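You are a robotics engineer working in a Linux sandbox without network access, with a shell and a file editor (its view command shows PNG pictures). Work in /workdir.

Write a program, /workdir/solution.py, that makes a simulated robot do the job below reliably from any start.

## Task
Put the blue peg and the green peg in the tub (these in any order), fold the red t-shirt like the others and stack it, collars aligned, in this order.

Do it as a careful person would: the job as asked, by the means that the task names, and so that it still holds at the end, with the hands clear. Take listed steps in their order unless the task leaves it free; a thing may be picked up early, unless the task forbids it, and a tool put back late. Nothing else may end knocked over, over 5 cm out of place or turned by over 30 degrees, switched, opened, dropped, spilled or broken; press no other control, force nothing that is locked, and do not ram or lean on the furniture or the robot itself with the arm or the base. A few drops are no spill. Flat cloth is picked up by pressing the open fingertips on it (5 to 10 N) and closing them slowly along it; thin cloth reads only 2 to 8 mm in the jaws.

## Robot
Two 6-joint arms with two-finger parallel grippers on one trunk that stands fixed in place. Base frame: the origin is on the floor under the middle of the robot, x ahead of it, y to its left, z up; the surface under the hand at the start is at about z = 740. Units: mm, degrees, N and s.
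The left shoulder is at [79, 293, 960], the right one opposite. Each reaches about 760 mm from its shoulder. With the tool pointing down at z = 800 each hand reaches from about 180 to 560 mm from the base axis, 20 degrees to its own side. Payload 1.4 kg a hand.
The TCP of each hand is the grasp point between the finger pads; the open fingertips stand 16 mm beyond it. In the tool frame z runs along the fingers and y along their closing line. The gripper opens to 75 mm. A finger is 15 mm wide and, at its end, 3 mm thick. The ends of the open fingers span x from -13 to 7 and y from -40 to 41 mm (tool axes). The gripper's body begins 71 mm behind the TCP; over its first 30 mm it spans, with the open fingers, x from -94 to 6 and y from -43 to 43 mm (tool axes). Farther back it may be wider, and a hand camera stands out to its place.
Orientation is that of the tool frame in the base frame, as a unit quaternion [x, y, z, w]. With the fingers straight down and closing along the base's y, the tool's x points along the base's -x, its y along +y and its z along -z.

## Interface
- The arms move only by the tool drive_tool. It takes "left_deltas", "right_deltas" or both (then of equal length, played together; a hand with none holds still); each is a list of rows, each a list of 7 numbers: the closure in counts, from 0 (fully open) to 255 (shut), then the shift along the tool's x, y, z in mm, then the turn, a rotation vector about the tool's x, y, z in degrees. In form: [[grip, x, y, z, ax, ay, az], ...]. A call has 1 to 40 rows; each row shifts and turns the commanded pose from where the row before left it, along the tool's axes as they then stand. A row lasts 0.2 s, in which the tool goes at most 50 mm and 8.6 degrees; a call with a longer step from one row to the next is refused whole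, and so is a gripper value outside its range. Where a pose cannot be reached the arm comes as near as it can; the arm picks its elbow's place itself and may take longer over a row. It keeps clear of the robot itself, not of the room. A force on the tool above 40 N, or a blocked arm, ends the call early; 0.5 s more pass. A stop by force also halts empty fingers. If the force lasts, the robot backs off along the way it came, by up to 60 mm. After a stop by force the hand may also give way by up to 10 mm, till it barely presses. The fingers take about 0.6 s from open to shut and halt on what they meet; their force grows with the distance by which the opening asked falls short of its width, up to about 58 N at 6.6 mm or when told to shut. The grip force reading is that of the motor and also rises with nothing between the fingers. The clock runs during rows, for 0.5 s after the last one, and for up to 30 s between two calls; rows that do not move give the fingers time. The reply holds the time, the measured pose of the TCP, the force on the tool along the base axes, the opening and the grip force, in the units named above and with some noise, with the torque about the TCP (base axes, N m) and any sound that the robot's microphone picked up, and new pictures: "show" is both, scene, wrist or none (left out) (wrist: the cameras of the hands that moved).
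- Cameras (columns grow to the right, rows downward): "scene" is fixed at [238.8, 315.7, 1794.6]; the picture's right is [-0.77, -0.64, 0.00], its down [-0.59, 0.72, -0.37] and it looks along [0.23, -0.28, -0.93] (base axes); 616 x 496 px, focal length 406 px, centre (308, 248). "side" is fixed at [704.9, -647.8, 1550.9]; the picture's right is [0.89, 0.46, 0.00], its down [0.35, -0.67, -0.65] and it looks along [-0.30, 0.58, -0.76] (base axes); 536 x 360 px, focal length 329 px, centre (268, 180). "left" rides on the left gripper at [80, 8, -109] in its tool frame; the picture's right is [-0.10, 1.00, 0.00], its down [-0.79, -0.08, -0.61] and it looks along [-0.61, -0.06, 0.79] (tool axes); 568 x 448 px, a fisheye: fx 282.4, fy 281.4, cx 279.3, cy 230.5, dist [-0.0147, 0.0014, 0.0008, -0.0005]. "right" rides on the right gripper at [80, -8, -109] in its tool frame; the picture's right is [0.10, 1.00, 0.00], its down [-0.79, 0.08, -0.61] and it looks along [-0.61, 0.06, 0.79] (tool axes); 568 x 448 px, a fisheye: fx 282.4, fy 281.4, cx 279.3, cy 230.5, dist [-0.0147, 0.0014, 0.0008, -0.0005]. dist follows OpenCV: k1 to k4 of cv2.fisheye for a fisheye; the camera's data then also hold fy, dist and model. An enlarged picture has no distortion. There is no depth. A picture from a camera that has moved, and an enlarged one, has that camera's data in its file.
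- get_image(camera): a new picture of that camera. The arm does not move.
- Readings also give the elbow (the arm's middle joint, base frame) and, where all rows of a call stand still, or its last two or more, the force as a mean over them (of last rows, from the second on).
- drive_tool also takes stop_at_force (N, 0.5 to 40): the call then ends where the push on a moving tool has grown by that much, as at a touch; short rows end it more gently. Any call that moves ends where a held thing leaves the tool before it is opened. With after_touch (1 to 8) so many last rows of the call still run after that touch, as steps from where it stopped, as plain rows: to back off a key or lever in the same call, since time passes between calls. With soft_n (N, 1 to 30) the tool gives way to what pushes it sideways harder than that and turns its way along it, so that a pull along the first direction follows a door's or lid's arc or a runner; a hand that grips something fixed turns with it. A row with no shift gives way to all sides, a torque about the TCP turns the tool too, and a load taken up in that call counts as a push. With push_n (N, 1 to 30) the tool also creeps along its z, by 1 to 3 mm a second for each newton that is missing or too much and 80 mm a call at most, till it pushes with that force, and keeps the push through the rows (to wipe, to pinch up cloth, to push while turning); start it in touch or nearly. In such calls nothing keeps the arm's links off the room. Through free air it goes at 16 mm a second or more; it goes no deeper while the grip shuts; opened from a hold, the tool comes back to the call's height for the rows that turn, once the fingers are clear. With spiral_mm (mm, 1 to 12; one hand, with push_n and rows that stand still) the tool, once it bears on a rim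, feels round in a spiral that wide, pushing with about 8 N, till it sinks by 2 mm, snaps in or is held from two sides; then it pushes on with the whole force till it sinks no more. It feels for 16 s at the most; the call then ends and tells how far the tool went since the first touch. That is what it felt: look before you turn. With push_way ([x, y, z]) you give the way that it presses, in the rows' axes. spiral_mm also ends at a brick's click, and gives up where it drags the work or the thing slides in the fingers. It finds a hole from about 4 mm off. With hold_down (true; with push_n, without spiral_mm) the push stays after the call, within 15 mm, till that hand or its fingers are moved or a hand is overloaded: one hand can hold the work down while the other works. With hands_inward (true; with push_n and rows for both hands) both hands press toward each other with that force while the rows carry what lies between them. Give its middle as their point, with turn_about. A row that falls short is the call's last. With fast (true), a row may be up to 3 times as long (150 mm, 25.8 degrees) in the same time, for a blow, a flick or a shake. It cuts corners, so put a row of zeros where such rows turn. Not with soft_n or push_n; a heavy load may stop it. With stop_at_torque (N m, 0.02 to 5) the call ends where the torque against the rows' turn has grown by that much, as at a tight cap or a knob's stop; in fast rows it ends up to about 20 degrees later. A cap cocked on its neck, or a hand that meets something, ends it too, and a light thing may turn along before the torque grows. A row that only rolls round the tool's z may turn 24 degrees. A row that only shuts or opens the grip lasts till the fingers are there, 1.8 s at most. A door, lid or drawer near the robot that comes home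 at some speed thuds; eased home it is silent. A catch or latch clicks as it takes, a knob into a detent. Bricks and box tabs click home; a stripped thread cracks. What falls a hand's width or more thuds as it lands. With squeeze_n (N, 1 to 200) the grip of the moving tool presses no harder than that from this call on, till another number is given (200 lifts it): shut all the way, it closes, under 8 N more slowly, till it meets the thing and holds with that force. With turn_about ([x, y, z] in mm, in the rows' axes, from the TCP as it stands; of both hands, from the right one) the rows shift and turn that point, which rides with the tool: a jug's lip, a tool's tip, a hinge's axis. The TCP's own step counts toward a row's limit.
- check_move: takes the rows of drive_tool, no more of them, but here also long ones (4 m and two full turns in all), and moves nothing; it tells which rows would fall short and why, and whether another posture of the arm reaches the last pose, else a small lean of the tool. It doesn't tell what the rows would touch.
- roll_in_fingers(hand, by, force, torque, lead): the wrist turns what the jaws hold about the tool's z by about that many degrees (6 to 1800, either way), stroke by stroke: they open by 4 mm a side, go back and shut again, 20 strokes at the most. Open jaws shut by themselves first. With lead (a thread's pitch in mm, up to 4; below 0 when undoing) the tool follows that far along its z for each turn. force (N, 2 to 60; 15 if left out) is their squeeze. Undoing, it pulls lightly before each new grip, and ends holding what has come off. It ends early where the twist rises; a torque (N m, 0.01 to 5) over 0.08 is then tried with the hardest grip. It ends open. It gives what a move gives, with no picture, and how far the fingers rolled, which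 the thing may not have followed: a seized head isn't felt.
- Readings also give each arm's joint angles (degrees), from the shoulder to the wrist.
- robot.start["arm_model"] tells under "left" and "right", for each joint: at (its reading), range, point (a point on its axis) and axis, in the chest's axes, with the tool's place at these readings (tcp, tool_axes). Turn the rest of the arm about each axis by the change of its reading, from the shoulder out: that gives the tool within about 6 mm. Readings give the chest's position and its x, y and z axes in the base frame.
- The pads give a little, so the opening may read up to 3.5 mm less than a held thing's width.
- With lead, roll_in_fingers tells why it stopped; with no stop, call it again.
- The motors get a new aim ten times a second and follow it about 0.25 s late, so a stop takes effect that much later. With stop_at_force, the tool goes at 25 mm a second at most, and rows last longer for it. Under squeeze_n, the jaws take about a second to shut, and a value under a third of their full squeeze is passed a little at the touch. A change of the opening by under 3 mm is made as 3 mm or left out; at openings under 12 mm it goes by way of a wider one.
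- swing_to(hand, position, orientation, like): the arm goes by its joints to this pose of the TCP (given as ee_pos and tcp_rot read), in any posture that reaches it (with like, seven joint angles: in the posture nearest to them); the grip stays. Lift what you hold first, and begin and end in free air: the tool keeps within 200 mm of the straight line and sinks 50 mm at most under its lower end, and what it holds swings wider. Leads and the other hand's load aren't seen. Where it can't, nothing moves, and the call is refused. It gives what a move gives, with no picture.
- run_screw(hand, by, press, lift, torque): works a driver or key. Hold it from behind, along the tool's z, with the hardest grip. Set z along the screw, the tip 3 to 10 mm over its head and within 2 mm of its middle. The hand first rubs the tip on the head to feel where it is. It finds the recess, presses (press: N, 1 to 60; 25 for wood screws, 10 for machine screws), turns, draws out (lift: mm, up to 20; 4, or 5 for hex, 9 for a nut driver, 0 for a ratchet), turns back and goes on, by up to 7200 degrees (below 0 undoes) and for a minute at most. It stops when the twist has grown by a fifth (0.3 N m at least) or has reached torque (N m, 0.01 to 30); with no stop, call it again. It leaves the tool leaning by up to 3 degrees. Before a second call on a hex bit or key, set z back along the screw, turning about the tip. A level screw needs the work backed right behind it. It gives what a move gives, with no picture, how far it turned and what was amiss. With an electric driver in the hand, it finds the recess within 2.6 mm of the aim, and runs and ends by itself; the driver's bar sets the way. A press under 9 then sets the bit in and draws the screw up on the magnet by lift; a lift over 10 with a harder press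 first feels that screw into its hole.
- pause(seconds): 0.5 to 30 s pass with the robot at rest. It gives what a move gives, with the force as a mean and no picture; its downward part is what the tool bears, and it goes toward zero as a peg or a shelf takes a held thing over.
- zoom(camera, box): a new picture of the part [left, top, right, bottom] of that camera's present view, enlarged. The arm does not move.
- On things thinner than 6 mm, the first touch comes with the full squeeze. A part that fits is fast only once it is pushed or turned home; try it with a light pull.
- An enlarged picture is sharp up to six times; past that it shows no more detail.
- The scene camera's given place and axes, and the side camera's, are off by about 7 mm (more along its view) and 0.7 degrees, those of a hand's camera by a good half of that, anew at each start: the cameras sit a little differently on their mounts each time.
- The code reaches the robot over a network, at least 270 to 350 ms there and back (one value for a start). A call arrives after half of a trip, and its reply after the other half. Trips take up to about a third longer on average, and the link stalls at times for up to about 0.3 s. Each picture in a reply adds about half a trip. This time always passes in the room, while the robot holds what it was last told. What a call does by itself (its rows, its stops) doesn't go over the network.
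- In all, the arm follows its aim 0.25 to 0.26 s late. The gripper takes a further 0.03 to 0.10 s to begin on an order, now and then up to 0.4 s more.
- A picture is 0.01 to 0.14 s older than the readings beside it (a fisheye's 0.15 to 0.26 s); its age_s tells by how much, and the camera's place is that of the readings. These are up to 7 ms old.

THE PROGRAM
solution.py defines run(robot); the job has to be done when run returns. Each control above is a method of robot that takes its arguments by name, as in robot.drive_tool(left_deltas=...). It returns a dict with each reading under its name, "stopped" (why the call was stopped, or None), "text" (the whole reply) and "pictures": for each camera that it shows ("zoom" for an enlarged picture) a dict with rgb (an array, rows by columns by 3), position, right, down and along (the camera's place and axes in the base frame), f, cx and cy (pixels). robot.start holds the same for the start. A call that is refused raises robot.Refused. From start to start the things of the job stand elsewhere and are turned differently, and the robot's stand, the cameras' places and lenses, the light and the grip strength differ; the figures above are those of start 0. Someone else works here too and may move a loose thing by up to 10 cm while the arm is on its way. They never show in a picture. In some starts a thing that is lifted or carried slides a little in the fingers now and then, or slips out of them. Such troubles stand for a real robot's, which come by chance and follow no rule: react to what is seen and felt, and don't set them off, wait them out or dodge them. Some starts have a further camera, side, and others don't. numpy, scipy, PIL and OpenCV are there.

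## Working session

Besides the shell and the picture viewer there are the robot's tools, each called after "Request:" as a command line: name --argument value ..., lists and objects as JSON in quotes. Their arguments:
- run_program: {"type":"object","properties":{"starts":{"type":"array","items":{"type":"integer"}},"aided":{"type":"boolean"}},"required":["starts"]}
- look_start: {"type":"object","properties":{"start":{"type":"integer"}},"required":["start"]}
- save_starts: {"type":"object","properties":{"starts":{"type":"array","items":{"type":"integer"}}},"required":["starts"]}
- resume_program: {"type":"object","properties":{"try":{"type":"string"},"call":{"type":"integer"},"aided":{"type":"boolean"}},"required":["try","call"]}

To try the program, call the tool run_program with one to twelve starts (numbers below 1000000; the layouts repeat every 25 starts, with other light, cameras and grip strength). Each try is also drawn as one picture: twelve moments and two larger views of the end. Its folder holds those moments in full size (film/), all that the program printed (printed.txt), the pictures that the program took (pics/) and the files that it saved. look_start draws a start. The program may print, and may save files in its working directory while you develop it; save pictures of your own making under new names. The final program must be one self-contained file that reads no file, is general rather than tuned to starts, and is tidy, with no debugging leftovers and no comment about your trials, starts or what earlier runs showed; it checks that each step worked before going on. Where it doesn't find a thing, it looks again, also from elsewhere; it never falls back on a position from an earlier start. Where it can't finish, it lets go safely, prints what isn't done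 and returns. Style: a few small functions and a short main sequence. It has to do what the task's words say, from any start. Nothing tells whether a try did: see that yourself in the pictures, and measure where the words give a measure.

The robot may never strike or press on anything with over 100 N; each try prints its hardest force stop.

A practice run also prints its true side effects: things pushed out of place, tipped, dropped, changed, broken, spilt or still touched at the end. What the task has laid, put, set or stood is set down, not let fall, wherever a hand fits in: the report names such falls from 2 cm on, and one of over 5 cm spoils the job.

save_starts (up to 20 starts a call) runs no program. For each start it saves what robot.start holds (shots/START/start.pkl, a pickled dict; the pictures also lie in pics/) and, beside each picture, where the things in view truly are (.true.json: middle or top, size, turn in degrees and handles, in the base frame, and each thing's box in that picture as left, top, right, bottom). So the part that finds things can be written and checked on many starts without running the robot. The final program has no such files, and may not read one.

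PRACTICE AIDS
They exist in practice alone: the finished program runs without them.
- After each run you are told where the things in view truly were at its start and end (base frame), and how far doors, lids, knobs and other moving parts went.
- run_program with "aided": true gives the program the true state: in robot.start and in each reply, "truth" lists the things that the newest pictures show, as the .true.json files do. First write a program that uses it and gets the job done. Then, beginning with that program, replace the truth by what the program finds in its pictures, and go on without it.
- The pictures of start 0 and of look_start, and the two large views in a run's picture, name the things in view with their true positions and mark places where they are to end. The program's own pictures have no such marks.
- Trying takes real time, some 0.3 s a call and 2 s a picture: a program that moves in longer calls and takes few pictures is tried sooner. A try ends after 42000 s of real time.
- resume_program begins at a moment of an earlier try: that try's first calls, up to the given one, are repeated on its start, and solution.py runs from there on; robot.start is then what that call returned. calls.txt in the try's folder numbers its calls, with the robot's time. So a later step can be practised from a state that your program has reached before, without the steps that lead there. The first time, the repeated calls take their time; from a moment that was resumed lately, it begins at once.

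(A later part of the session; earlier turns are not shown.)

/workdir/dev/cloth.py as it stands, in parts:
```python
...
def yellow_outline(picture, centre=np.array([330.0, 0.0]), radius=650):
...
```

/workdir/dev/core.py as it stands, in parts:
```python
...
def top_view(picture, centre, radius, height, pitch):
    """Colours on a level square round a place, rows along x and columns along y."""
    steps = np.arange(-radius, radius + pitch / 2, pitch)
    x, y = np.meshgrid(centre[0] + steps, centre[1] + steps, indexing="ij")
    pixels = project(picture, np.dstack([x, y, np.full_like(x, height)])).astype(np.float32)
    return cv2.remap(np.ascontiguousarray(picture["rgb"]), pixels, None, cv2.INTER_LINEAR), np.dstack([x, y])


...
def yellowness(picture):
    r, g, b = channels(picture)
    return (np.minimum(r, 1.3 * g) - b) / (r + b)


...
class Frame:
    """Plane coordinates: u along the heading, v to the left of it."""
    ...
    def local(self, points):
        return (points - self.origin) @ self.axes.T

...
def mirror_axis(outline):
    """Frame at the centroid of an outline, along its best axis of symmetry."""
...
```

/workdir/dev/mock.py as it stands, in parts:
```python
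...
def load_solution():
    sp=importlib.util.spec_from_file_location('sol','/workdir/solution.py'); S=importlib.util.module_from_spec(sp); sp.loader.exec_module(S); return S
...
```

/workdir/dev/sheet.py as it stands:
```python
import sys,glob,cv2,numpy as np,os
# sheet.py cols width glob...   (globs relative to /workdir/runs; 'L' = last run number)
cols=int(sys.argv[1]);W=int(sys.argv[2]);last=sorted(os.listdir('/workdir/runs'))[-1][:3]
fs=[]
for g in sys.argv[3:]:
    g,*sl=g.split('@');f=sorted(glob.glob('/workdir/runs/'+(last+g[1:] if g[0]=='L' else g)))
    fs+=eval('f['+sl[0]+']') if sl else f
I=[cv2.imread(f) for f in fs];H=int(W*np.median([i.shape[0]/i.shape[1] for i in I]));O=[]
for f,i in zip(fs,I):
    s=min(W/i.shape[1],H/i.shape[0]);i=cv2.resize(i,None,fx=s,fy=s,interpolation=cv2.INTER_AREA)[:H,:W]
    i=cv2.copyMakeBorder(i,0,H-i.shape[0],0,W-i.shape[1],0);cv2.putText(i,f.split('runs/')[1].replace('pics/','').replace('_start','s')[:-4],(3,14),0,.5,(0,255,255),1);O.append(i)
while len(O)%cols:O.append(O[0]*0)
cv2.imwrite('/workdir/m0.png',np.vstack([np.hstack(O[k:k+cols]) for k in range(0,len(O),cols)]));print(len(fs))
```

View /workdir/m0.png

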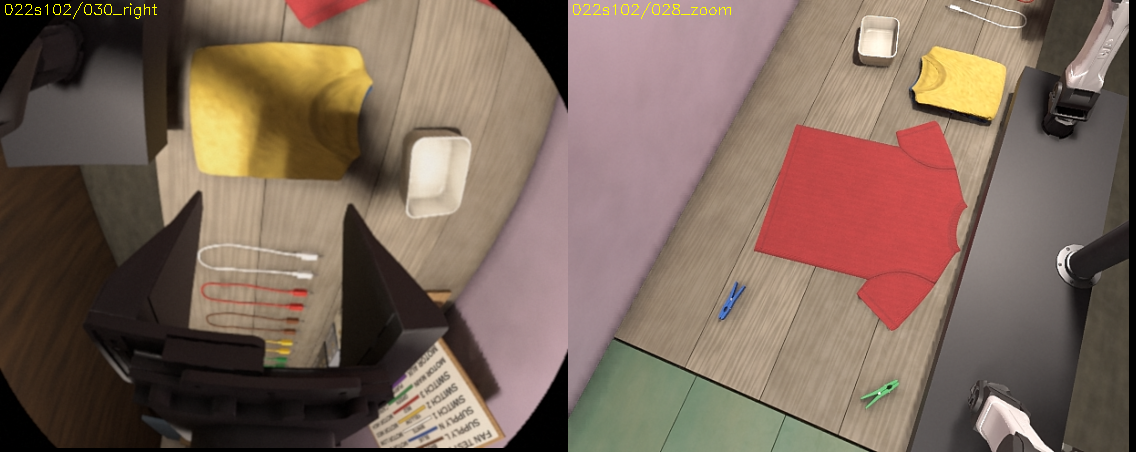

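```bash
cd /workdir/dev; cat lib.py | head -64; cat > f2.py <<'EOF'
import glob,json,re,os,sys,numpy as np,cv2,mock
S=mock.load_solution()
def load(f):
    p=json.load(open(f[:-4]+'.json')); p={k:(np.array(v) if isinstance(v,list) else v) for k,v in p.items()}; p['rgb']=cv2.imread(f)[:,:,::-1].copy(); return p
print(json.load(open('/workdir/runs/022_start102/pics/030_right.json')))
EOF
python3 f2.py
```

```text
import cv2
np.set_printoptions(precision=1,suppress=True,linewidth=170)
BASE={'left':np.array([60.,300]),'right':np.array([60.,-300])}
UP=np.array([0,0,1.])
def V(*a): return np.array(a,float)
class Bot:
    def __init__(s,robot):
        s.r=robot; s.last=robot.start; s.cmd={}; s.grip={}
        for h in BASE:
            s.cmd[h]=s.pose(h); s.grip[h]=0 if s.last[h+'_grip_width']>60 else 255
        s.truth=robot.start.get('truth')
    def pose(s,h): return np.array(s.last[h+'_ee_pos']),Rot.from_quat(s.last[h+'_tcp_rot']).as_matrix()
    def take(s,r):
        if 'time_s' in r and 'left_ee_pos' in r: s.last=r
        if 'truth' in r: s.truth=r['truth']
        return r
    def thing(s,n): return next(t for t in s.truth if t['name']==n)
    def log(s,h,tag=''):
        r=s.last;p,R=s.pose(h)
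        print(f"{r['time_s']:6.1f} {tag} {h} cmd",s.cmd[h][0],'off',p-s.cmd[h][0],'rot',np.degrees(Rot.from_matrix(s.cmd[h][1].T@R).as_rotvec()),'F',V(*r.get(h+'_mean force',r[h+'_wrist_force'])),'w',r[h+'_grip_width'],r[h+'_grip_force'],r['stopped'] or '')
    def swing(s,h,p,R):
        s.take(s.r.swing_to(hand=h,position=[float(x) for x in p],orientation=Rot.from_matrix(R).as_quat().tolist())); s.cmd[h]=(V(*p),R)
    def play(s,paths,**kw):
        n=max(len(p) for p in paths.values())
        for k in range(0,n,40):
            args={}
            for h,path in paths.items():
                path=(path+[path[-1]]*n)[:n][k:k+40]; p,R=s.cmd[h]; rows=[]
                for q,S,g in path:
                    rows.append([int(round(g)),*map(float,R.T@(q-p)),*map(float,np.degrees(Rot.from_matrix(R.T@S).as_rotvec()))]); p,R=q,S
                args[h+'_deltas']=rows; s.cmd[h]=(p,R); s.grip[h]=g
            r=s.take(s.r.drive_tool(**args,**kw))
            if r['stopped']:
                print('STOP',r['stopped'])
                for h in paths: s.cmd[h]=s.pose(h)
                break
        return r
    def path(s,h,wps,step=30,turn=7):
        p,R=s.cmd[h]; g=s.grip[h]; out=[]
        for w in wps:
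            q=V(*w[0]) if w[0] is not None else p; S=w[1] if len(w)>1 and w[1] is not None else R; G=w[2] if len(w)>2 else g
            rv=Rot.from_matrix(R.T@S).as_rotvec()
            n=int(max(1,np.ceil(np.linalg.norm(q-p)/step),np.ceil(np.degrees(np.linalg.norm(rv))/turn),w[3] if len(w)>3 else 1))
            for i in range(1,n+1):
                t=i/n; out.append((p+(q-p)*t,R@Rot.from_rotvec(rv*t).as_matrix(),g+(G-g)*t))
            p,R,g=q,S,G
        return out
    def go(s,h,*wps,step=30,**kw): return s.play({h:s.path(h,wps,step)},**kw)
    def jaws(s,h,g,n=1,**kw): return s.go(h,(None,None,g,n),**kw)
    def park(s,h):
        k=1 if h=='left' else -1
        s.swing(h,(110,600*k,980),orient(80*k))
    def zoom(s,cam,c,rad):
        p=s.cams[cam]; d=V(*c)-p['position']; z=d@p['along']; u=p['cx']+p['f']*(d@p['right'])/z; v=p['cy']+p['f']*(d@p['down'])/z; k=p['f']*rad/z
        H,W=p['rgb'].shape[:2]
        return s.take(s.r.zoom(camera=cam,box=[int(max(0,u-k*W/H)),int(max(0,v-k)),int(min(W,u+k*W/H)),int(min(H,v+k))]))['pictures']['zoom']
CAMS={}
def heading(h,p):
    d=V(*p[:2])-BASE[h]; return np.degrees(np.arctan2(d[1],d[0]))
def setup(robot):
    b=Bot(robot); b.cams=robot.start['pictures']
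    if 'scene' not in b.cams or 'side' not in b.cams:
        b.cams={c:robot.get_image(camera=c)['pictures'][c] for c in ('scene','side')}
    return b
{'position': [289.4, -310.7, 1116.3], 'right': [0.9982, 0.059, -0.0054], 'down': [0.0503, -0.7948, 0.6047], 'along': [0.0314, -0.6039, -0.7964], 'f': 282.4, 'cx': 279.3, 'cy': 230.5, 'fy': 281.4, 'dist': [-0.0147, 0.0014, 0.0008, -0.0005], 'model': 'fisheye', 'age_s': 0.219}
```

```bash
cd /workdir/dev; cat > f2.py <<'EOF'
import glob,json,re,os,sys,numpy as np,cv2,mock
S=mock.load_solution()
def load(f):
    p=json.load(open(f[:-4]+'.json')); p={k:(np.array(v) if isinstance(v,list) and k!='dist' else v) for k,v in p.items()}; p['rgb']=cv2.imread(f)[:,:,::-1].copy(); return p
def pile_pics():
    for d in sorted(glob.glob('/workdir/runs/0[12]*')):
        for f in sorted(glob.glob(d+'/pics/*_right.json')):
            j=json.load(open(f))
            if j['position'][2]>1085 and j['position'][1]<-200 and abs(j['right'][0])>.9 and j['position'][0]>180: yield d,f[:-5]+'.png'; break
if __name__=='__main__':
  O=[]
  for d,f in pile_pics():
    n=int(d.split('start')[1])%25; c=np.array(mock.PILES[n][:2],float); p=load(f)
    o=S.yellow_outline(p,c,260); rgb,pl=S.top_view(p,c,160,774,1.6); im=rgb[:,:,::-1].copy()
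    if o is not None:
        for q in o: cv2.circle(im,(int((q[1]-c[1]+160)/1.6),int((q[0]-c[0]+160)/1.6)),0,(255,0,0))
        cv2.putText(im,d.split('/')[-1].replace('_start','s')+' %.0f'%(S.mirror_axis(o).yaw-mock.PILES[n][2]),(2,12),0,.45,(0,0,255))
    O.append(im)
  while len(O)%9:O.append(O[0]*0)
  cv2.imwrite('/workdir/m0.png',np.vstack([np.hstack(O[k:k+9]) for k in range(0,len(O),9)]));print(len(O))
EOF
python3 f2.py
```

```text
45
```

View /workdir/m0.png

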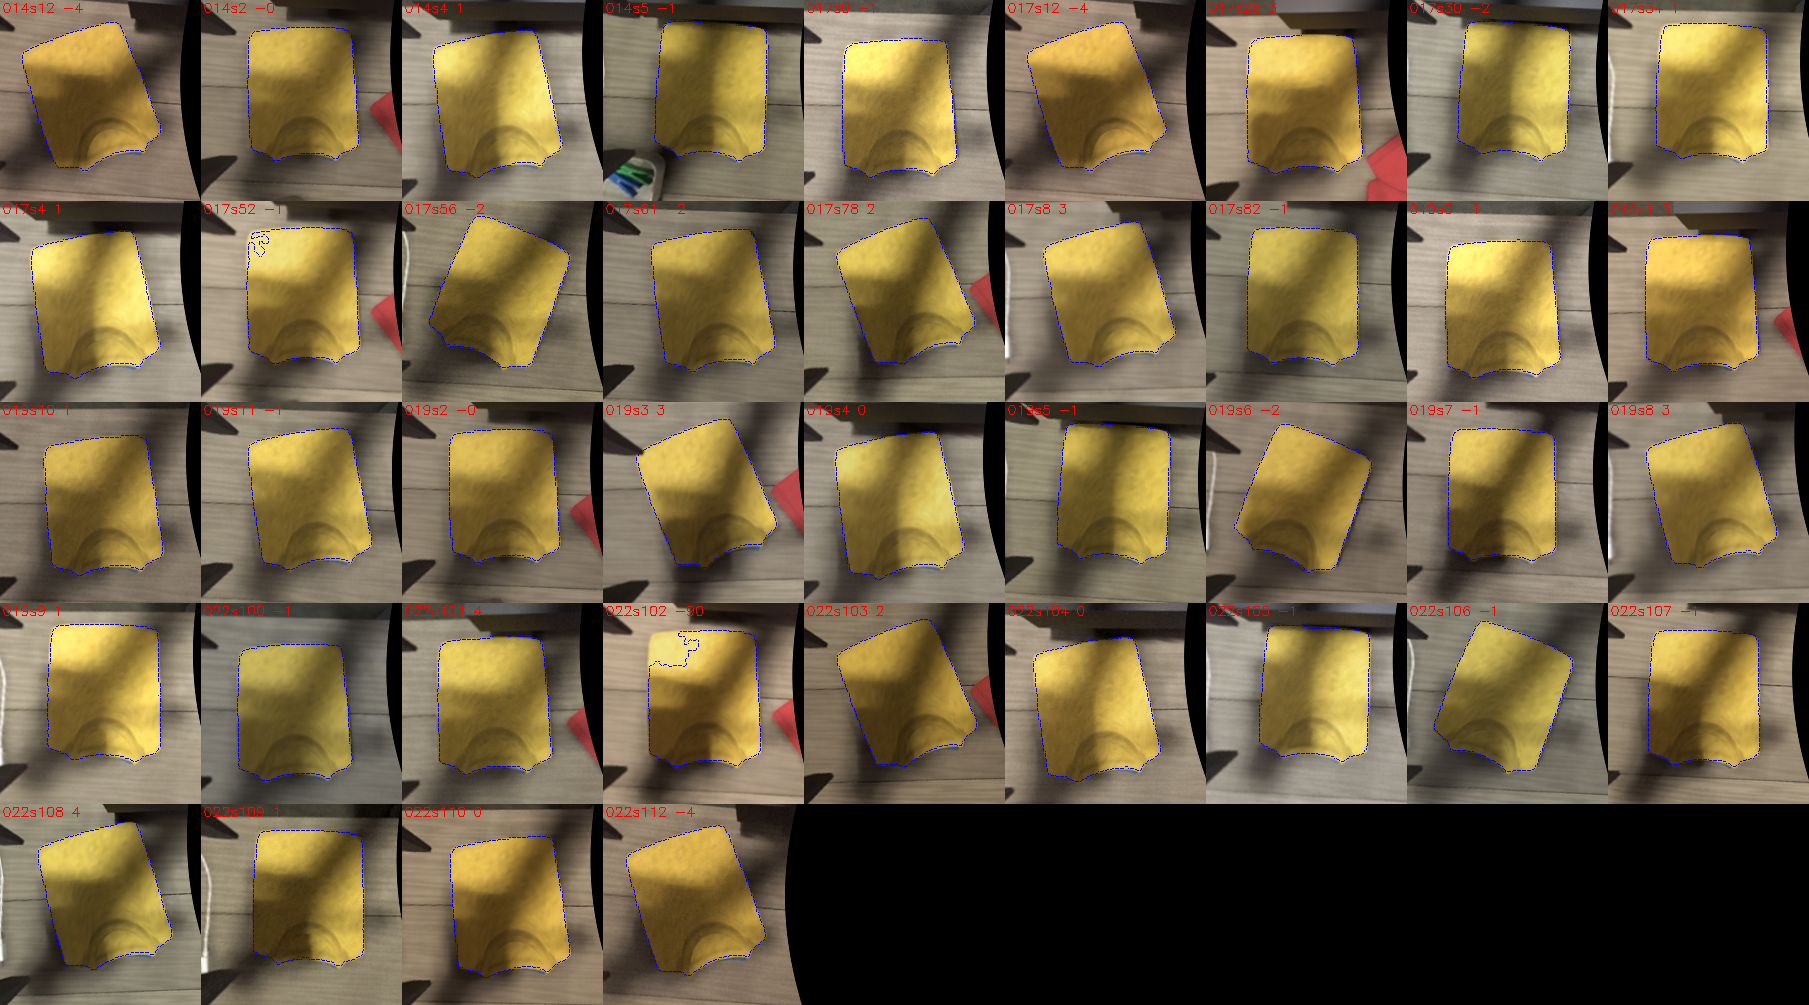

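```bash
cd /workdir/dev; cat > f3.py <<'EOF'
from f2 import *
for d,f in pile_pics():
    n=int(d.split('start')[1])%25; c=np.array(mock.PILES[n][:2],float); p=load(f)
    rgb,pl=S.top_view(p,c,260,774,2.); s=S.yellowness(dict(rgb=rgb))*(rgb.max(2)>45)
    loc=np.abs(S.Frame(c,mock.PILES[n][2]).local(pl)); ins=(loc<[75,60]).all(2); out=((loc>[140,125]).any(2))&(rgb.max(2)>45)
    br=ins&(rgb[...,0]>=np.percentile(rgb[...,0][ins],97))
    level=(cv2.blur(s,(45,45)).max()+np.median(s[s>0]))/2
    print(d[-12:],'in',np.percentile(s[ins],[1,50]).round(2).tolist(),'bright',rgb[br].mean(0).round(),round(float(s[br].mean()),2),'out',[round(float(x),2) for x in np.percentile(s[out],[50,99])],'level',round(float(level),2),'outmax',np.percentile(rgb[...,0][out],95))
EOF
python3 f3.py | sed 's/0000[0-9]*//g;s/9999[0-9]*//g' | cut -c1-150
```

```text
/014_start12 in [0.44, 0.47] bright [220. 177.  80.] 0.45 out [0.14, 0.17] level 0.31 outmax 162.0
s/014_start2 in [0.41, 0.47] bright [217. 185.  87.] 0.42 out [0.12, 0.16] level 0.3 outmax 163.0
s/014_start4 in [0.32, 0.42] bright [249. 233. 125.] 0.33 out [0.08, 0.21] level 0.26 outmax 184.0
s/014_start5 in [0.43, 0.46] bright [203. 175.  76.] 0.44 out [0.12, 0.21] level 0.3 outmax 153.0
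s/017_start0 in [0.33, 0.42] bright [255. 238. 120.] 0.36 out [0.08, 0.15] level 0.26 outmax 199.0
/017_start12 in [0.44, 0.47] bright [231. 186.  85.] 0.45 out [0.14, 0.17] level 0.31 outmax 170.0
/017_start26 in [0.35, 0.47] bright [251. 221. 117.] 0.36 out [0.13, 0.17] level 0.31 outmax 196.0
/017_start30 in [0.38, 0.41] bright [236. 214. 103.] 0.38 out [0.07, 0.19] level 0.25 outmax 177.0
/017_start34 in [0.37, 0.47] bright [245. 219. 107.] 0.39 out [0.12, 0.2] level 0.3 outmax 189.0
s/017_start4 in [0.32, 0.42] bright [255. 240. 129.] 0.32 out [0.08, 0.21] level 0.26 outmax 189.0
/017_start52 in [0.31, 0.46] bright [241. 223. 125.] 0.31 out [0.11, 0.3] level 0.29 outmax 192.0
/017_start56 in [0.43, 0.46] bright [208. 179.  79.] 0.44 out [0.13, 0.19] level 0.3 outmax 150.0
/017_start61 in [0.42, 0.46] bright [200. 172.  79.] 0.42 out [0.11, 0.12] level 0.29 outmax 148.0
/017_start78 in [0.42, 0.46] bright [214. 186.  84.] 0.42 out [0.12, 0.15] level 0.3 outmax 162.0
s/017_start8 in [0.4, 0.44] bright [237. 206.  99.] 0.4 out [0.1, 0.18] level 0.28 outmax 173.0
/017_start82 in [0.39, 0.43] bright [203. 179.  85.] 0.4 out [0.09, 0.12] level 0.27 outmax 145.0
s/019_start0 in [0.34, 0.42] bright [255. 238. 120.] 0.35 out [0.08, 0.13] level 0.26 outmax 198.0
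s/019_start1 in [0.43, 0.47] bright [255. 214.  99.] 0.43 out [0.13, 0.16] level 0.31 outmax 183.0
/019_start10 in [0.41, 0.46] bright [212. 179.  84.] 0.42 out [0.12, 0.16] level 0.3 outmax 150.0
/019_start11 in [0.41, 0.45] bright [228. 197.  92.] 0.42 out [0.11, 0.12] level 0.28 outmax 166.0
s/019_start2 in [0.41, 0.47] bright [217. 185.  87.] 0.42 out [0.12, 0.17] level 0.3 outmax 191.0
s/019_start3 in [0.39, 0.45] bright [233. 202.  98.] 0.4 out [0.1, 0.13] level 0.29 outmax 179.0
s/019_start4 in [0.32, 0.42] bright [225. 210. 113.] 0.33 out [0.08, 0.16] level 0.27 outmax 184.0
s/019_start5 in [0.43, 0.46] bright [211. 183.  80.] 0.44 out [0.12, 0.22] level 0.3 outmax 157.0
s/019_start6 in [0.42, 0.47] bright [210. 178.  83.] 0.42 out [0.13, 0.18] level 0.3 outmax 149.0
s/019_start7 in [0.39, 0.44] bright [225. 193.  94.] 0.4 out [0.1, 0.13] level 0.28 outmax 195.0
s/019_start8 in [0.4, 0.44] bright [221. 192.  91.] 0.41 out [0.1, 0.18] level 0.28 outmax 192.54
s/019_start9 in [0.4, 0.45] bright [247. 216. 102.] 0.41 out [0.11, 0.19] level 0.29 outmax 189.0
022_start100 in [0.37, 0.41] bright [196. 177.  88.] 0.37 out [0.05, 0.08] level 0.24 outmax 137.0
022_start101 in [0.4, 0.45] bright [233. 205.  97.] 0.4 out [0.1, 0.14] level 0.29 outmax 166.0
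022_start102 in [0.3, 0.48] bright [242. 221. 123.] 0.32 out [0.14, 0.3] level 0.31 outmax 220.0
022_start103 in [0.46, 0.5] bright [185. 152.  64.] 0.47 out [0.16, 0.19] level 0.34 outmax 146.0
022_start104 in [0.37, 0.44] bright [243. 216. 109.] 0.38 out [0.11, 0.22] level 0.29 outmax 189.0
022_start105 in [0.34, 0.4] bright [239. 218. 113.] 0.35 out [0.06, 0.16] level 0.24 outmax 184.0
022_start106 in [0.38, 0.42] bright [199. 177.  85.] 0.39 out [0.08, 0.16] level 0.25 outmax 145.0
022_start107 in [0.42, 0.47] bright [228. 195.  90.] 0.43 out [0.13, 0.18] level 0.31 outmax 201.0
022_start108 in [0.4, 0.44] bright [224. 199.  93.] 0.41 out [0.1, 0.19] level 0.28 outmax 191.0
022_start109 in [0.43, 0.49] bright [218. 187.  84.] 0.43 out [0.13, 0.2] level 0.32 outmax 163.0
022_start110 in [0.44, 0.5] bright [234. 195.  87.] 0.45 out [0.17, 0.21] level 0.34 outmax 168.0
022_start112 in [0.45, 0.48] bright [220. 178.  78.] 0.46 out [0.15, 0.18] level 0.32 outmax 156.0
```

```bash
cd /workdir/runs; for s in 108 112 103; do echo == $s; grep -E " (stack|lay_off|scoop_up) " 022_start$s/log.txt | cut -c9-170; done; cd ../dev;  python3 sheet.py 4 480 '022_start108/pics/1[3-9]*_*.png@-15:-1' '022_start108/final.png'
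```

```text
== 108
 190.7 scoop_up l goal [402.1 104.2 855.6] off [ 0.7  1.8 -0.7] rot [-0.2 -0.2 -0.5] F [-3.5 -1.   1.4] w 51.0 
 190.7 scoop_up r goal [ 383.2 -108.9  855.6] off [-0.4 -0.5 -1. ] rot [ 0.5 -0.4  0.6] F [ 1.4 -1.2  2.3] w 50.1 
 196.7 scoop_up l goal [385.3  41.5 763.1] off [5.2 5.6 3.1] rot [ 0.2 -1.  -0.4] F [ 5.6  2.8 -1. ] w 51.0 
 196.7 scoop_up r goal [400.  -46.2 765.1] off [ 1.6 -1.   2.3] rot [-0.1 -0.   0.1] F [-1.8 -2.1  3.5] w 50.1 
 199.4 scoop_up l goal [387.4  49.3 744.8] off [ 1.4 -3.1  5.4] rot [0.8 0.1 0.4] F [-4.9 -0.5  3. ] w 8.4 
 199.4 scoop_up r goal [397.9 -54.1 746.8] off [2.5 2.9 4.4] rot [-0.6 -0.  -1.3] F [-1.4 -0.2  4.6] w 6.3 
 206.4 stack r goal [ 358.1 -418.3  911.2] off [2.1 4.8 2.2] rot [-1.  -0.6 -0.4] F [-4.5  4.9 -1.5] w 6.3 
 206.4 stack l goal [ 339.7 -350.3  914.7] off [-0.6 -0.2  5.5] rot [1.  0.4 2.3] F [-4.8  7.7  1.2] w 8.1 
 211.1 stack r goal [ 284.9 -457.6  823.1] off [ 2.6 -0.1  0.2] rot [ 0.3 -0.4 -0.5] F [0.4 1.6 1. ] w 6.3 
 211.1 stack l goal [ 266.6 -388.5  824.7] off [4.5 0.2 4.3] rot [ 0.7 -0.   0.9] F [-2.1  5.5  4.3] w 8.1 
 213.7 stack r goal [ 290.  -478.1  809.9] off [0.8 4.1 3.3] rot [-0.7 -0.1 -0.1] F [-3.3  6.7  2. ] w 6.3 
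 213.7 stack l goal [ 266.6 -388.5  811.7] off [3.2 0.4 4.4] rot [ 0.7  0.4 -0.5] F [ 5.2 -7.3 -3.1] w 8.1 
 215.4 stack l goal [ 266.6 -388.5  793.3] off [ 2.8 -2.6 16. ] rot [ 2.3  0.5 -0.1] F [ 4.4 -5.5  0. ] w 8.1 
 215.4 stack r goal [ 292.1 -485.9  791.3] off [-3.2 11.6 11.5] rot [-3.5  0.1  2.1] F [ 3.4 -4.7  1.1] w 6.3 
 219.1 lay_off l goal [ 266.4 -338.7  811. ] off [-2.9 -0.1 -7. ] rot [-0.6  0.1 -0.1] F [ 3.6 -7.7 -3.7] w 26.1 
 223.0 lay_off r goal [ 296.6 -546.5  805.2] off [ 3.6 -0.9  1.2] rot [ 0.7 -0.7 -0.5] F [-3.9  6.   1.2] w 25.8 
== 112
 217.0 scoop_up l goal [402.6  46.4 855.6] off [-0.7  2.3  0. ] rot [-0.1 -0.2 -0. ] F [-7.7 -0.3  0.7] w 51.0 
 217.0 scoop_up r goal [ 363.1 -178.9  855.6] off [-1.   0.2 -0.6] rot [ 0.1 -0.1  0. ] F [-0.2 -1.5  2.5] w 49.6 
 223.1 scoop_up l goal [379.9 -14.3 766.7] off [5.2 4.2 1.7] rot [ 0.2 -0.6 -0.6] F [ 6.6  1.6 -1.9] w 50.9 
 223.1 scoop_up r goal [ 385.8 -118.1  763.8] off [ 1.7 -1.2  2.3] rot [-0.4 -0.1 -0.1] F [-2.5 -1.3  4. ] w 49.6 
 225.7 scoop_up l goal [382.7  -6.7 748.4] off [ 1.5 -3.6  4.8] rot [ 0.7 -0.   1. ] F [-5.2 -0.5  2.9] w 7.9 
 225.7 scoop_up r goal [ 383.  -125.7  745.5] off [3.5 1.3 2.6] rot [-0.5 -0.2 -1.3] F [-2.2  0.4  3.4] w 10.2 
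 232.3 stack r goal [ 357.4 -467.9  908.9] off [-0.   4.2  0.3] rot [-1.1 -0.5  0.6] F [-4.7  3.3 -1. ] w 9.4 
 232.3 stack l goal [ 311.6 -368.9  914.7] off [ 0.8 -0.8  5. ] rot [0.9 0.3 2.1] F [-5.9  7.6  1.3] w 6.4 
 236.7 stack r goal [ 302.4 -492.5  821.2] off [ 2.1 -0.6  0.3] rot [ 0.4 -0.3  0. ] F [-5.5  5.2  0.5] w 9.4 
 236.7 stack l goal [ 256.6 -392.9  824.7] off [ 2.   1.  -4.2] rot [-0.3 -0.3  0. ] F [-0.3  0.9  2.2] w 6.4 
 239.0 stack r goal [ 304.  -496.5  808.9] off [-0.7 -1.1  0.7] rot [0.7 0.4 0.3] F [-5.2  6.1  0.7] w 9.4 
 239.0 stack l goal [ 256.6 -392.9  811.7] off [ 0.5  1.3 -4.1] rot [-0.5  0.5 -1.5] F [ 5.1 -8.8 -4.2] w 6.4 
 240.6 stack l goal [ 256.6 -392.9  801.8] off [1.8 0.5 1.6] rot [ 0.2  0.3 -0.9] F [ 5.5 -9.3 -4. ] w 6.4 
 240.6 stack r goal [ 304.8 -497.9  793.2] off [-3.1  5.1  7. ] rot [-1.6  0.4  1.1] F [ 2.7 -5.4  1.6] w 9.4 
 244.1 lay_off l goal [ 256.3 -343.1  819.4] off [-3.  -0.2 -7.6] rot [-0.7  0.3 -0.1] F [ 3.8 -7.4 -4.6] w 26.2 
 249.0 lay_off r goal [ 323.5 -586.   804.8] off [-0.2  1.3  0.4] rot [-0.2 -0.1 -0.2] F [-5.8  6.   0.7] w 26.0 
== 103
 230.0 scoop_up l goal [373.7  93.2 855.6] off [-2.5  0.5 -3.4] rot [-0.8  0.3 -0.3] F [-0.1  1.1  2.9] w 48.4 
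 230.0 scoop_up r goal [ 346.  -122.5  855.6] off [-7.2 -3.4 -5.2] rot [1.5 0.3 1. ] F [ 0.4 -1.1  3.7] w 49.7 
 236.5 scoop_up l goal [374.4  32.2 767.9] off [0.9 4.  1.3] rot [ 0.1 -0.2 -0.5] F [-0.9  2.7  4.2] w 51.1 
 236.5 scoop_up r goal [380.5 -61.1 761.3] off [ 3.3 -0.6  3.3] rot [-0.5 -0.3 -0.2] F [-1.2 -1.6  3.1] w 49.7 
 239.1 scoop_up l goal [374.3  40.3 749.7] off [ 0.2 -1.6  3.8] rot [0.7 0.2 1.1] F [-2.6  0.5  4. ] w 11.3 
 239.1 scoop_up r goal [376.5 -68.2 743.1] off [4.5 3.2 3.9] rot [-1.1 -0.3 -0.9] F [-0.8 -1.2  4.1] w 9.0 
 246.3 stack r goal [ 426.7 -407.4  908.9] off [-1.8  0.8 -2. ] rot [-1.2  0.3  0.6] F [ 0.  -1.9 -1.4] w 7.9 
 246.3 stack l goal [ 394.8 -326.7  914.7] off [-0.6  1.4 -2.9] rot [-0.6 -0.1  0.4] F [-4.9  6.8  1.5] w 9.4 
 250.7 stack r goal [ 351.4 -435.6  821.9] off [ 0.   0.9 -4. ] rot [ 0.2  0.2 -0.3] F [ 6.2 -4.  -1.7] w 7.9 
 250.7 stack l goal [ 319.6 -354.1  824.7] off [2.3 0.1 2.3] rot [ 0.1 -0.   0.4] F [ 1.5 -1.2  1.8] w 9.4 
 253.1 stack r goal [ 355.9 -448.7  809.9] off [-1.1 -1.3 -1.9] rot [ 0.8  0.2 -0.1] F [-3.8  6.4  0.7] w 7.9 
 253.1 stack l goal [ 319.6 -354.1  811.7] off [ 0.1  1.3 -3.2] rot [ 0.1  0.5 -0.8] F [ 3.4 -4.4 -2.9] w 9.4 
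 254.8 stack l goal [ 319.6 -354.1  800.9] off [0.6 0.1 2.1] rot [ 0.3  0.5 -1. ] F [ 2.3 -3.2 -1.2] w 9.4 
 254.8 stack r goal [ 357.5 -452.5  796.9] off [-4.   5.4  3.5] rot [-1.4  0.7  1.5] F [ 4.3 -4.5 -0.4] w 7.9 
 258.4 lay_off l goal [ 320.4 -304.1  818.6] off [-0.4  0.3 -7.2] rot [-0.6 -0.1  0.1] F [ 2.2 -4.3 -3.2] w 26.3 
 261.8 lay_off r goal [ 358.6 -498.3  811.8] off [ 2.  -2.9  0.2] rot [ 0.5 -0.6 -0.6] F [-4.9  6.6  0.2] w 25.4 
3
```

View /workdir/m0.png

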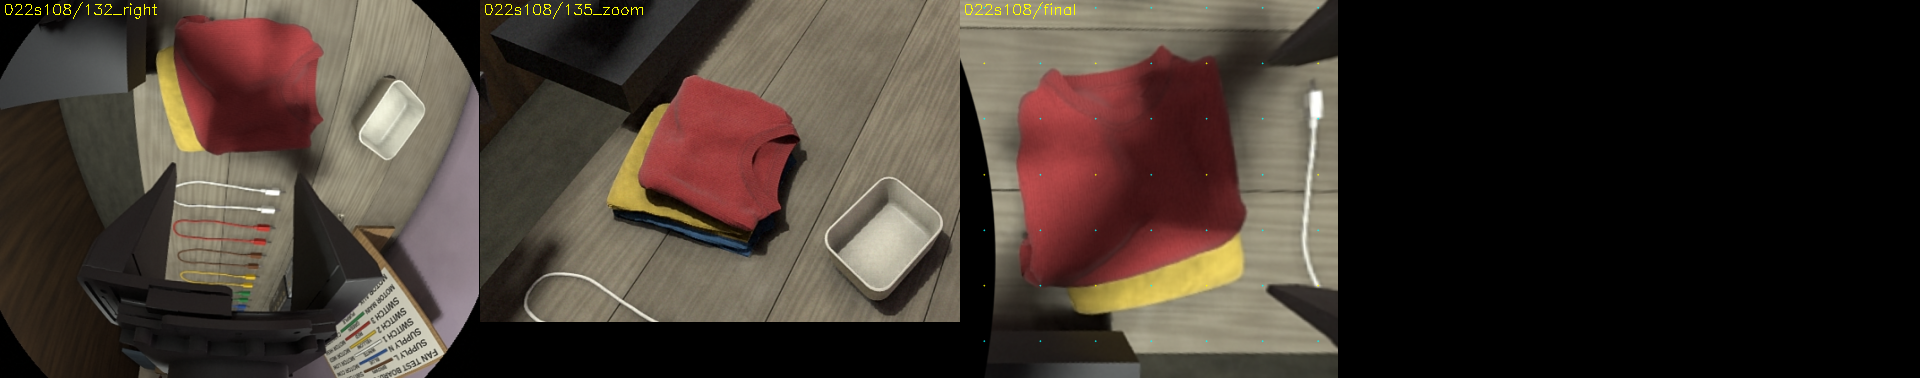

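```bash
cd /workdir/dev; python3 sheet.py 4 480 '022_start103/pics/*_*.png@-10:-1' '022_start103/final.png' '022_start103/packet.png' '022_start103/o06.png' '022_start110/pics/*_*.png@-10:-1' '022_start110/final.png' '022_start110/packet.png' '022_start110/o06.png'
```

```text
24
```

View /workdir/m0.png

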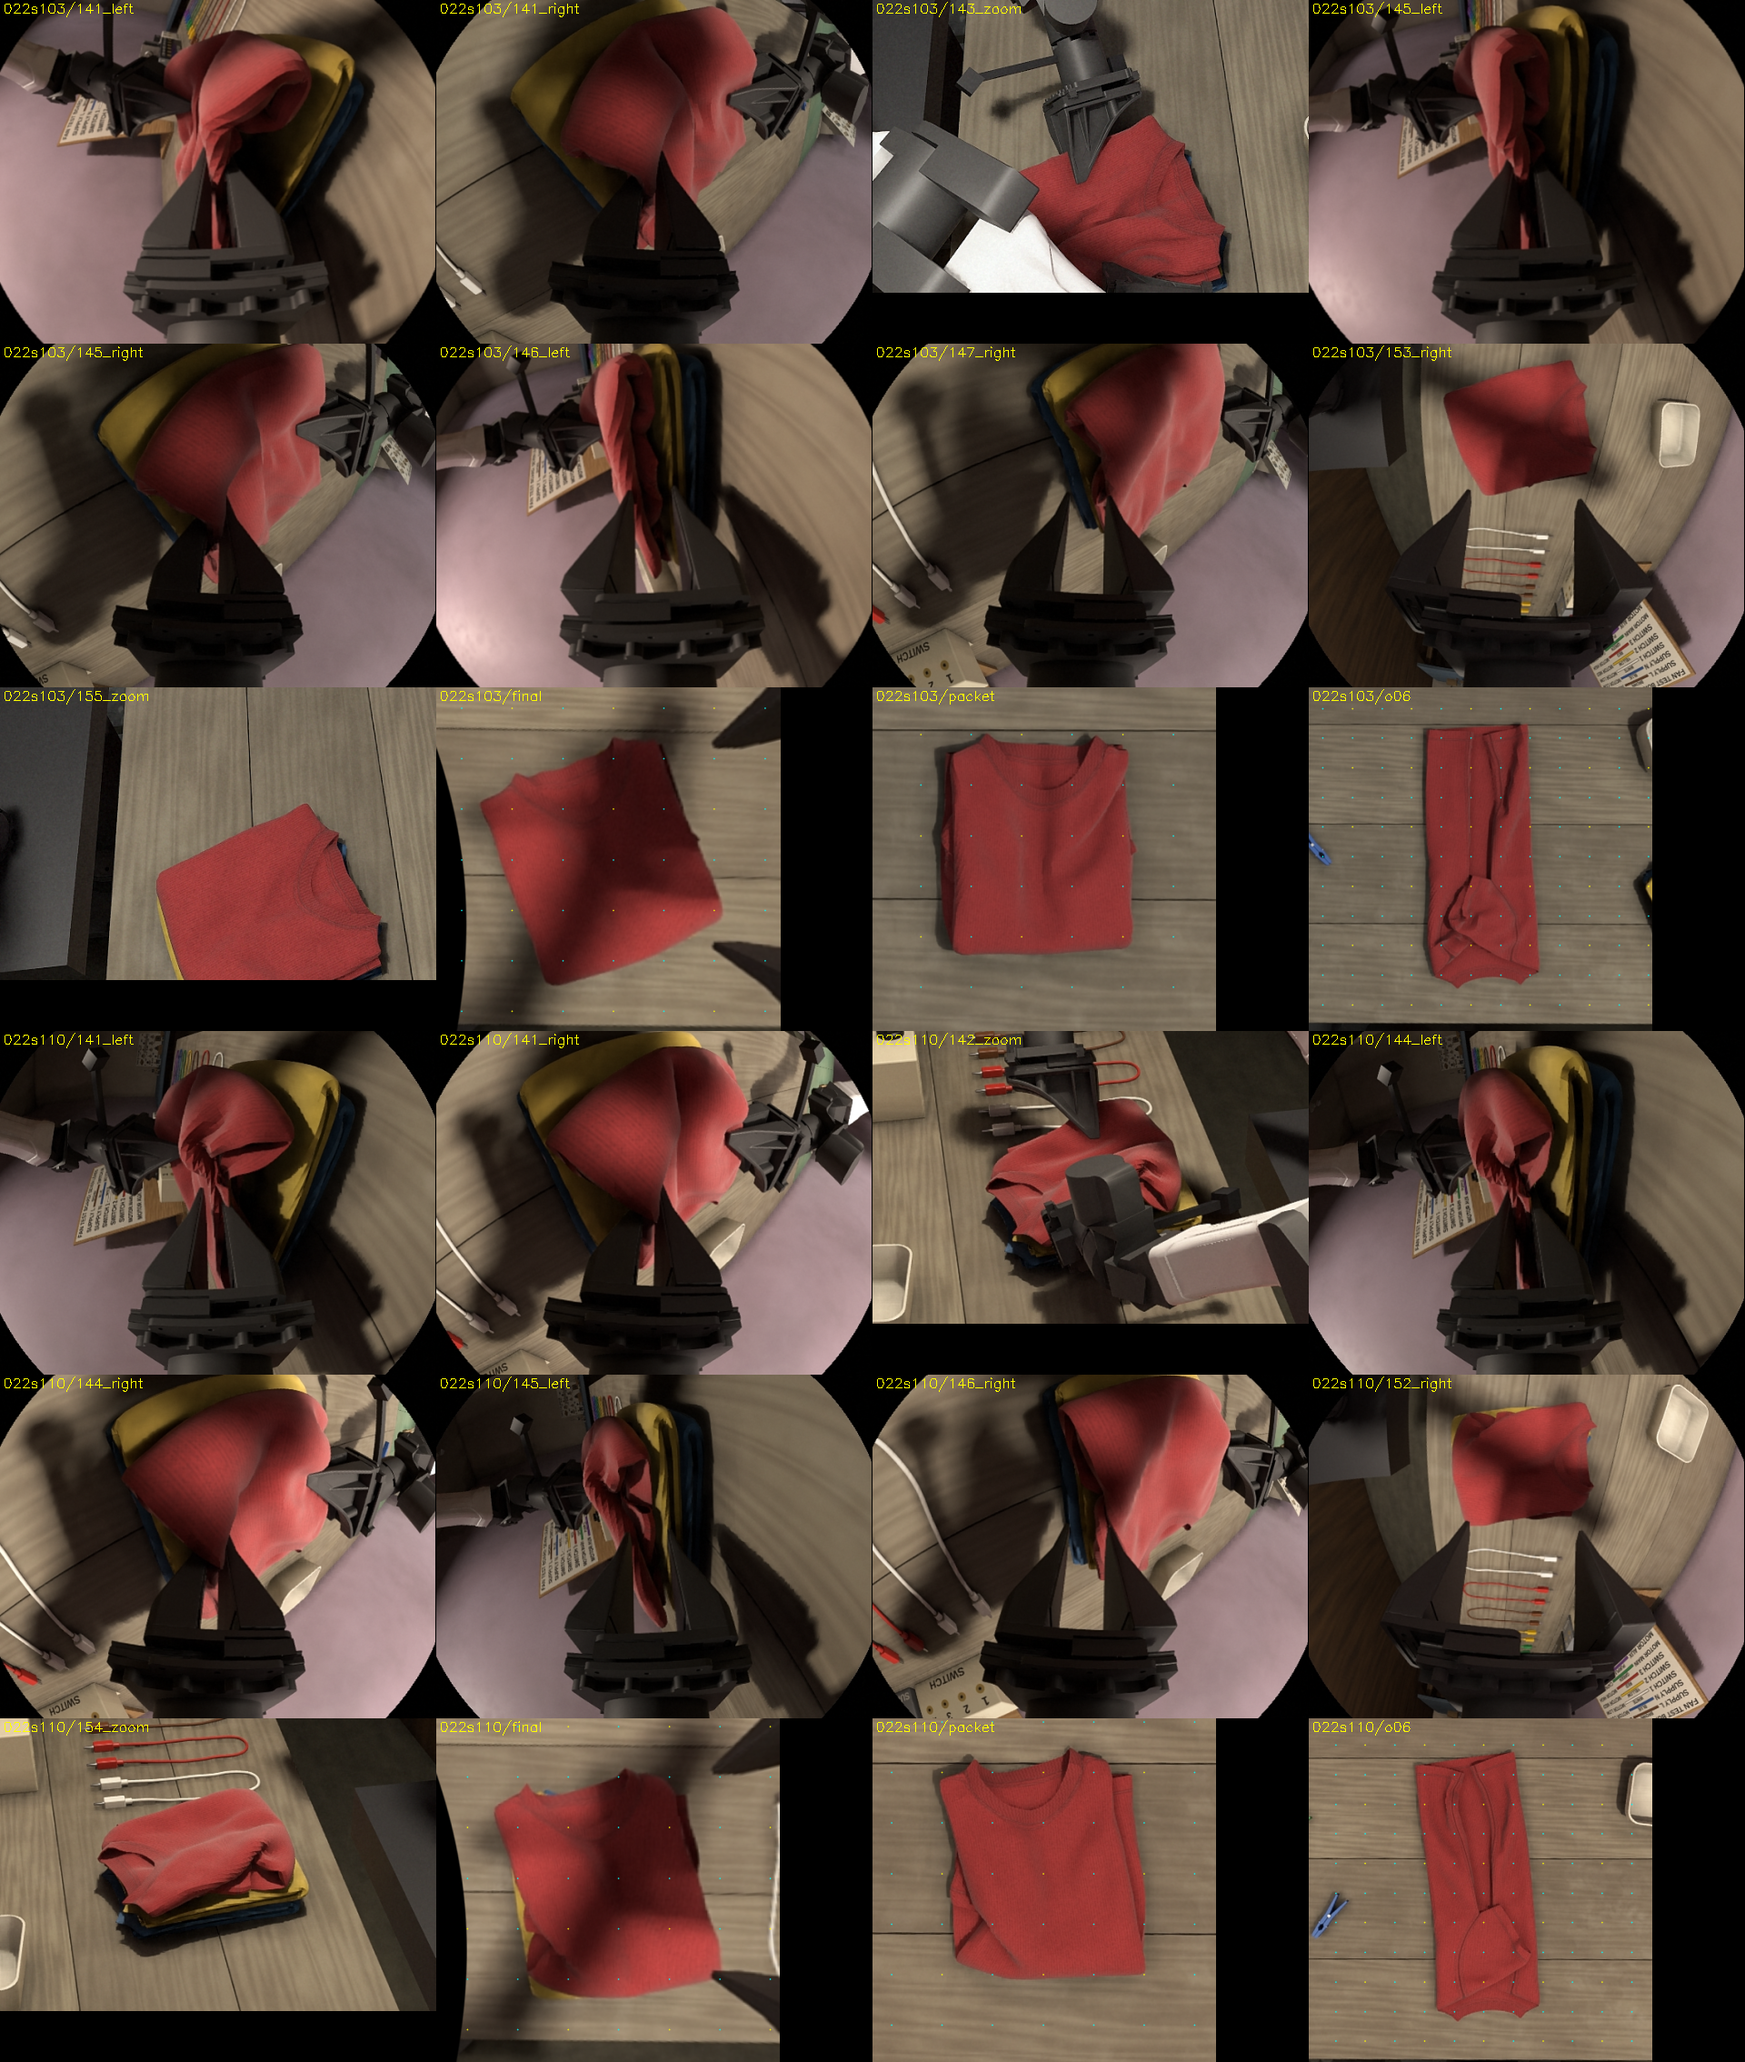

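```bash
cd /workdir/dev; python3 sheet.py 5 380 '022_*/packet.png' 
```

```text
9
```

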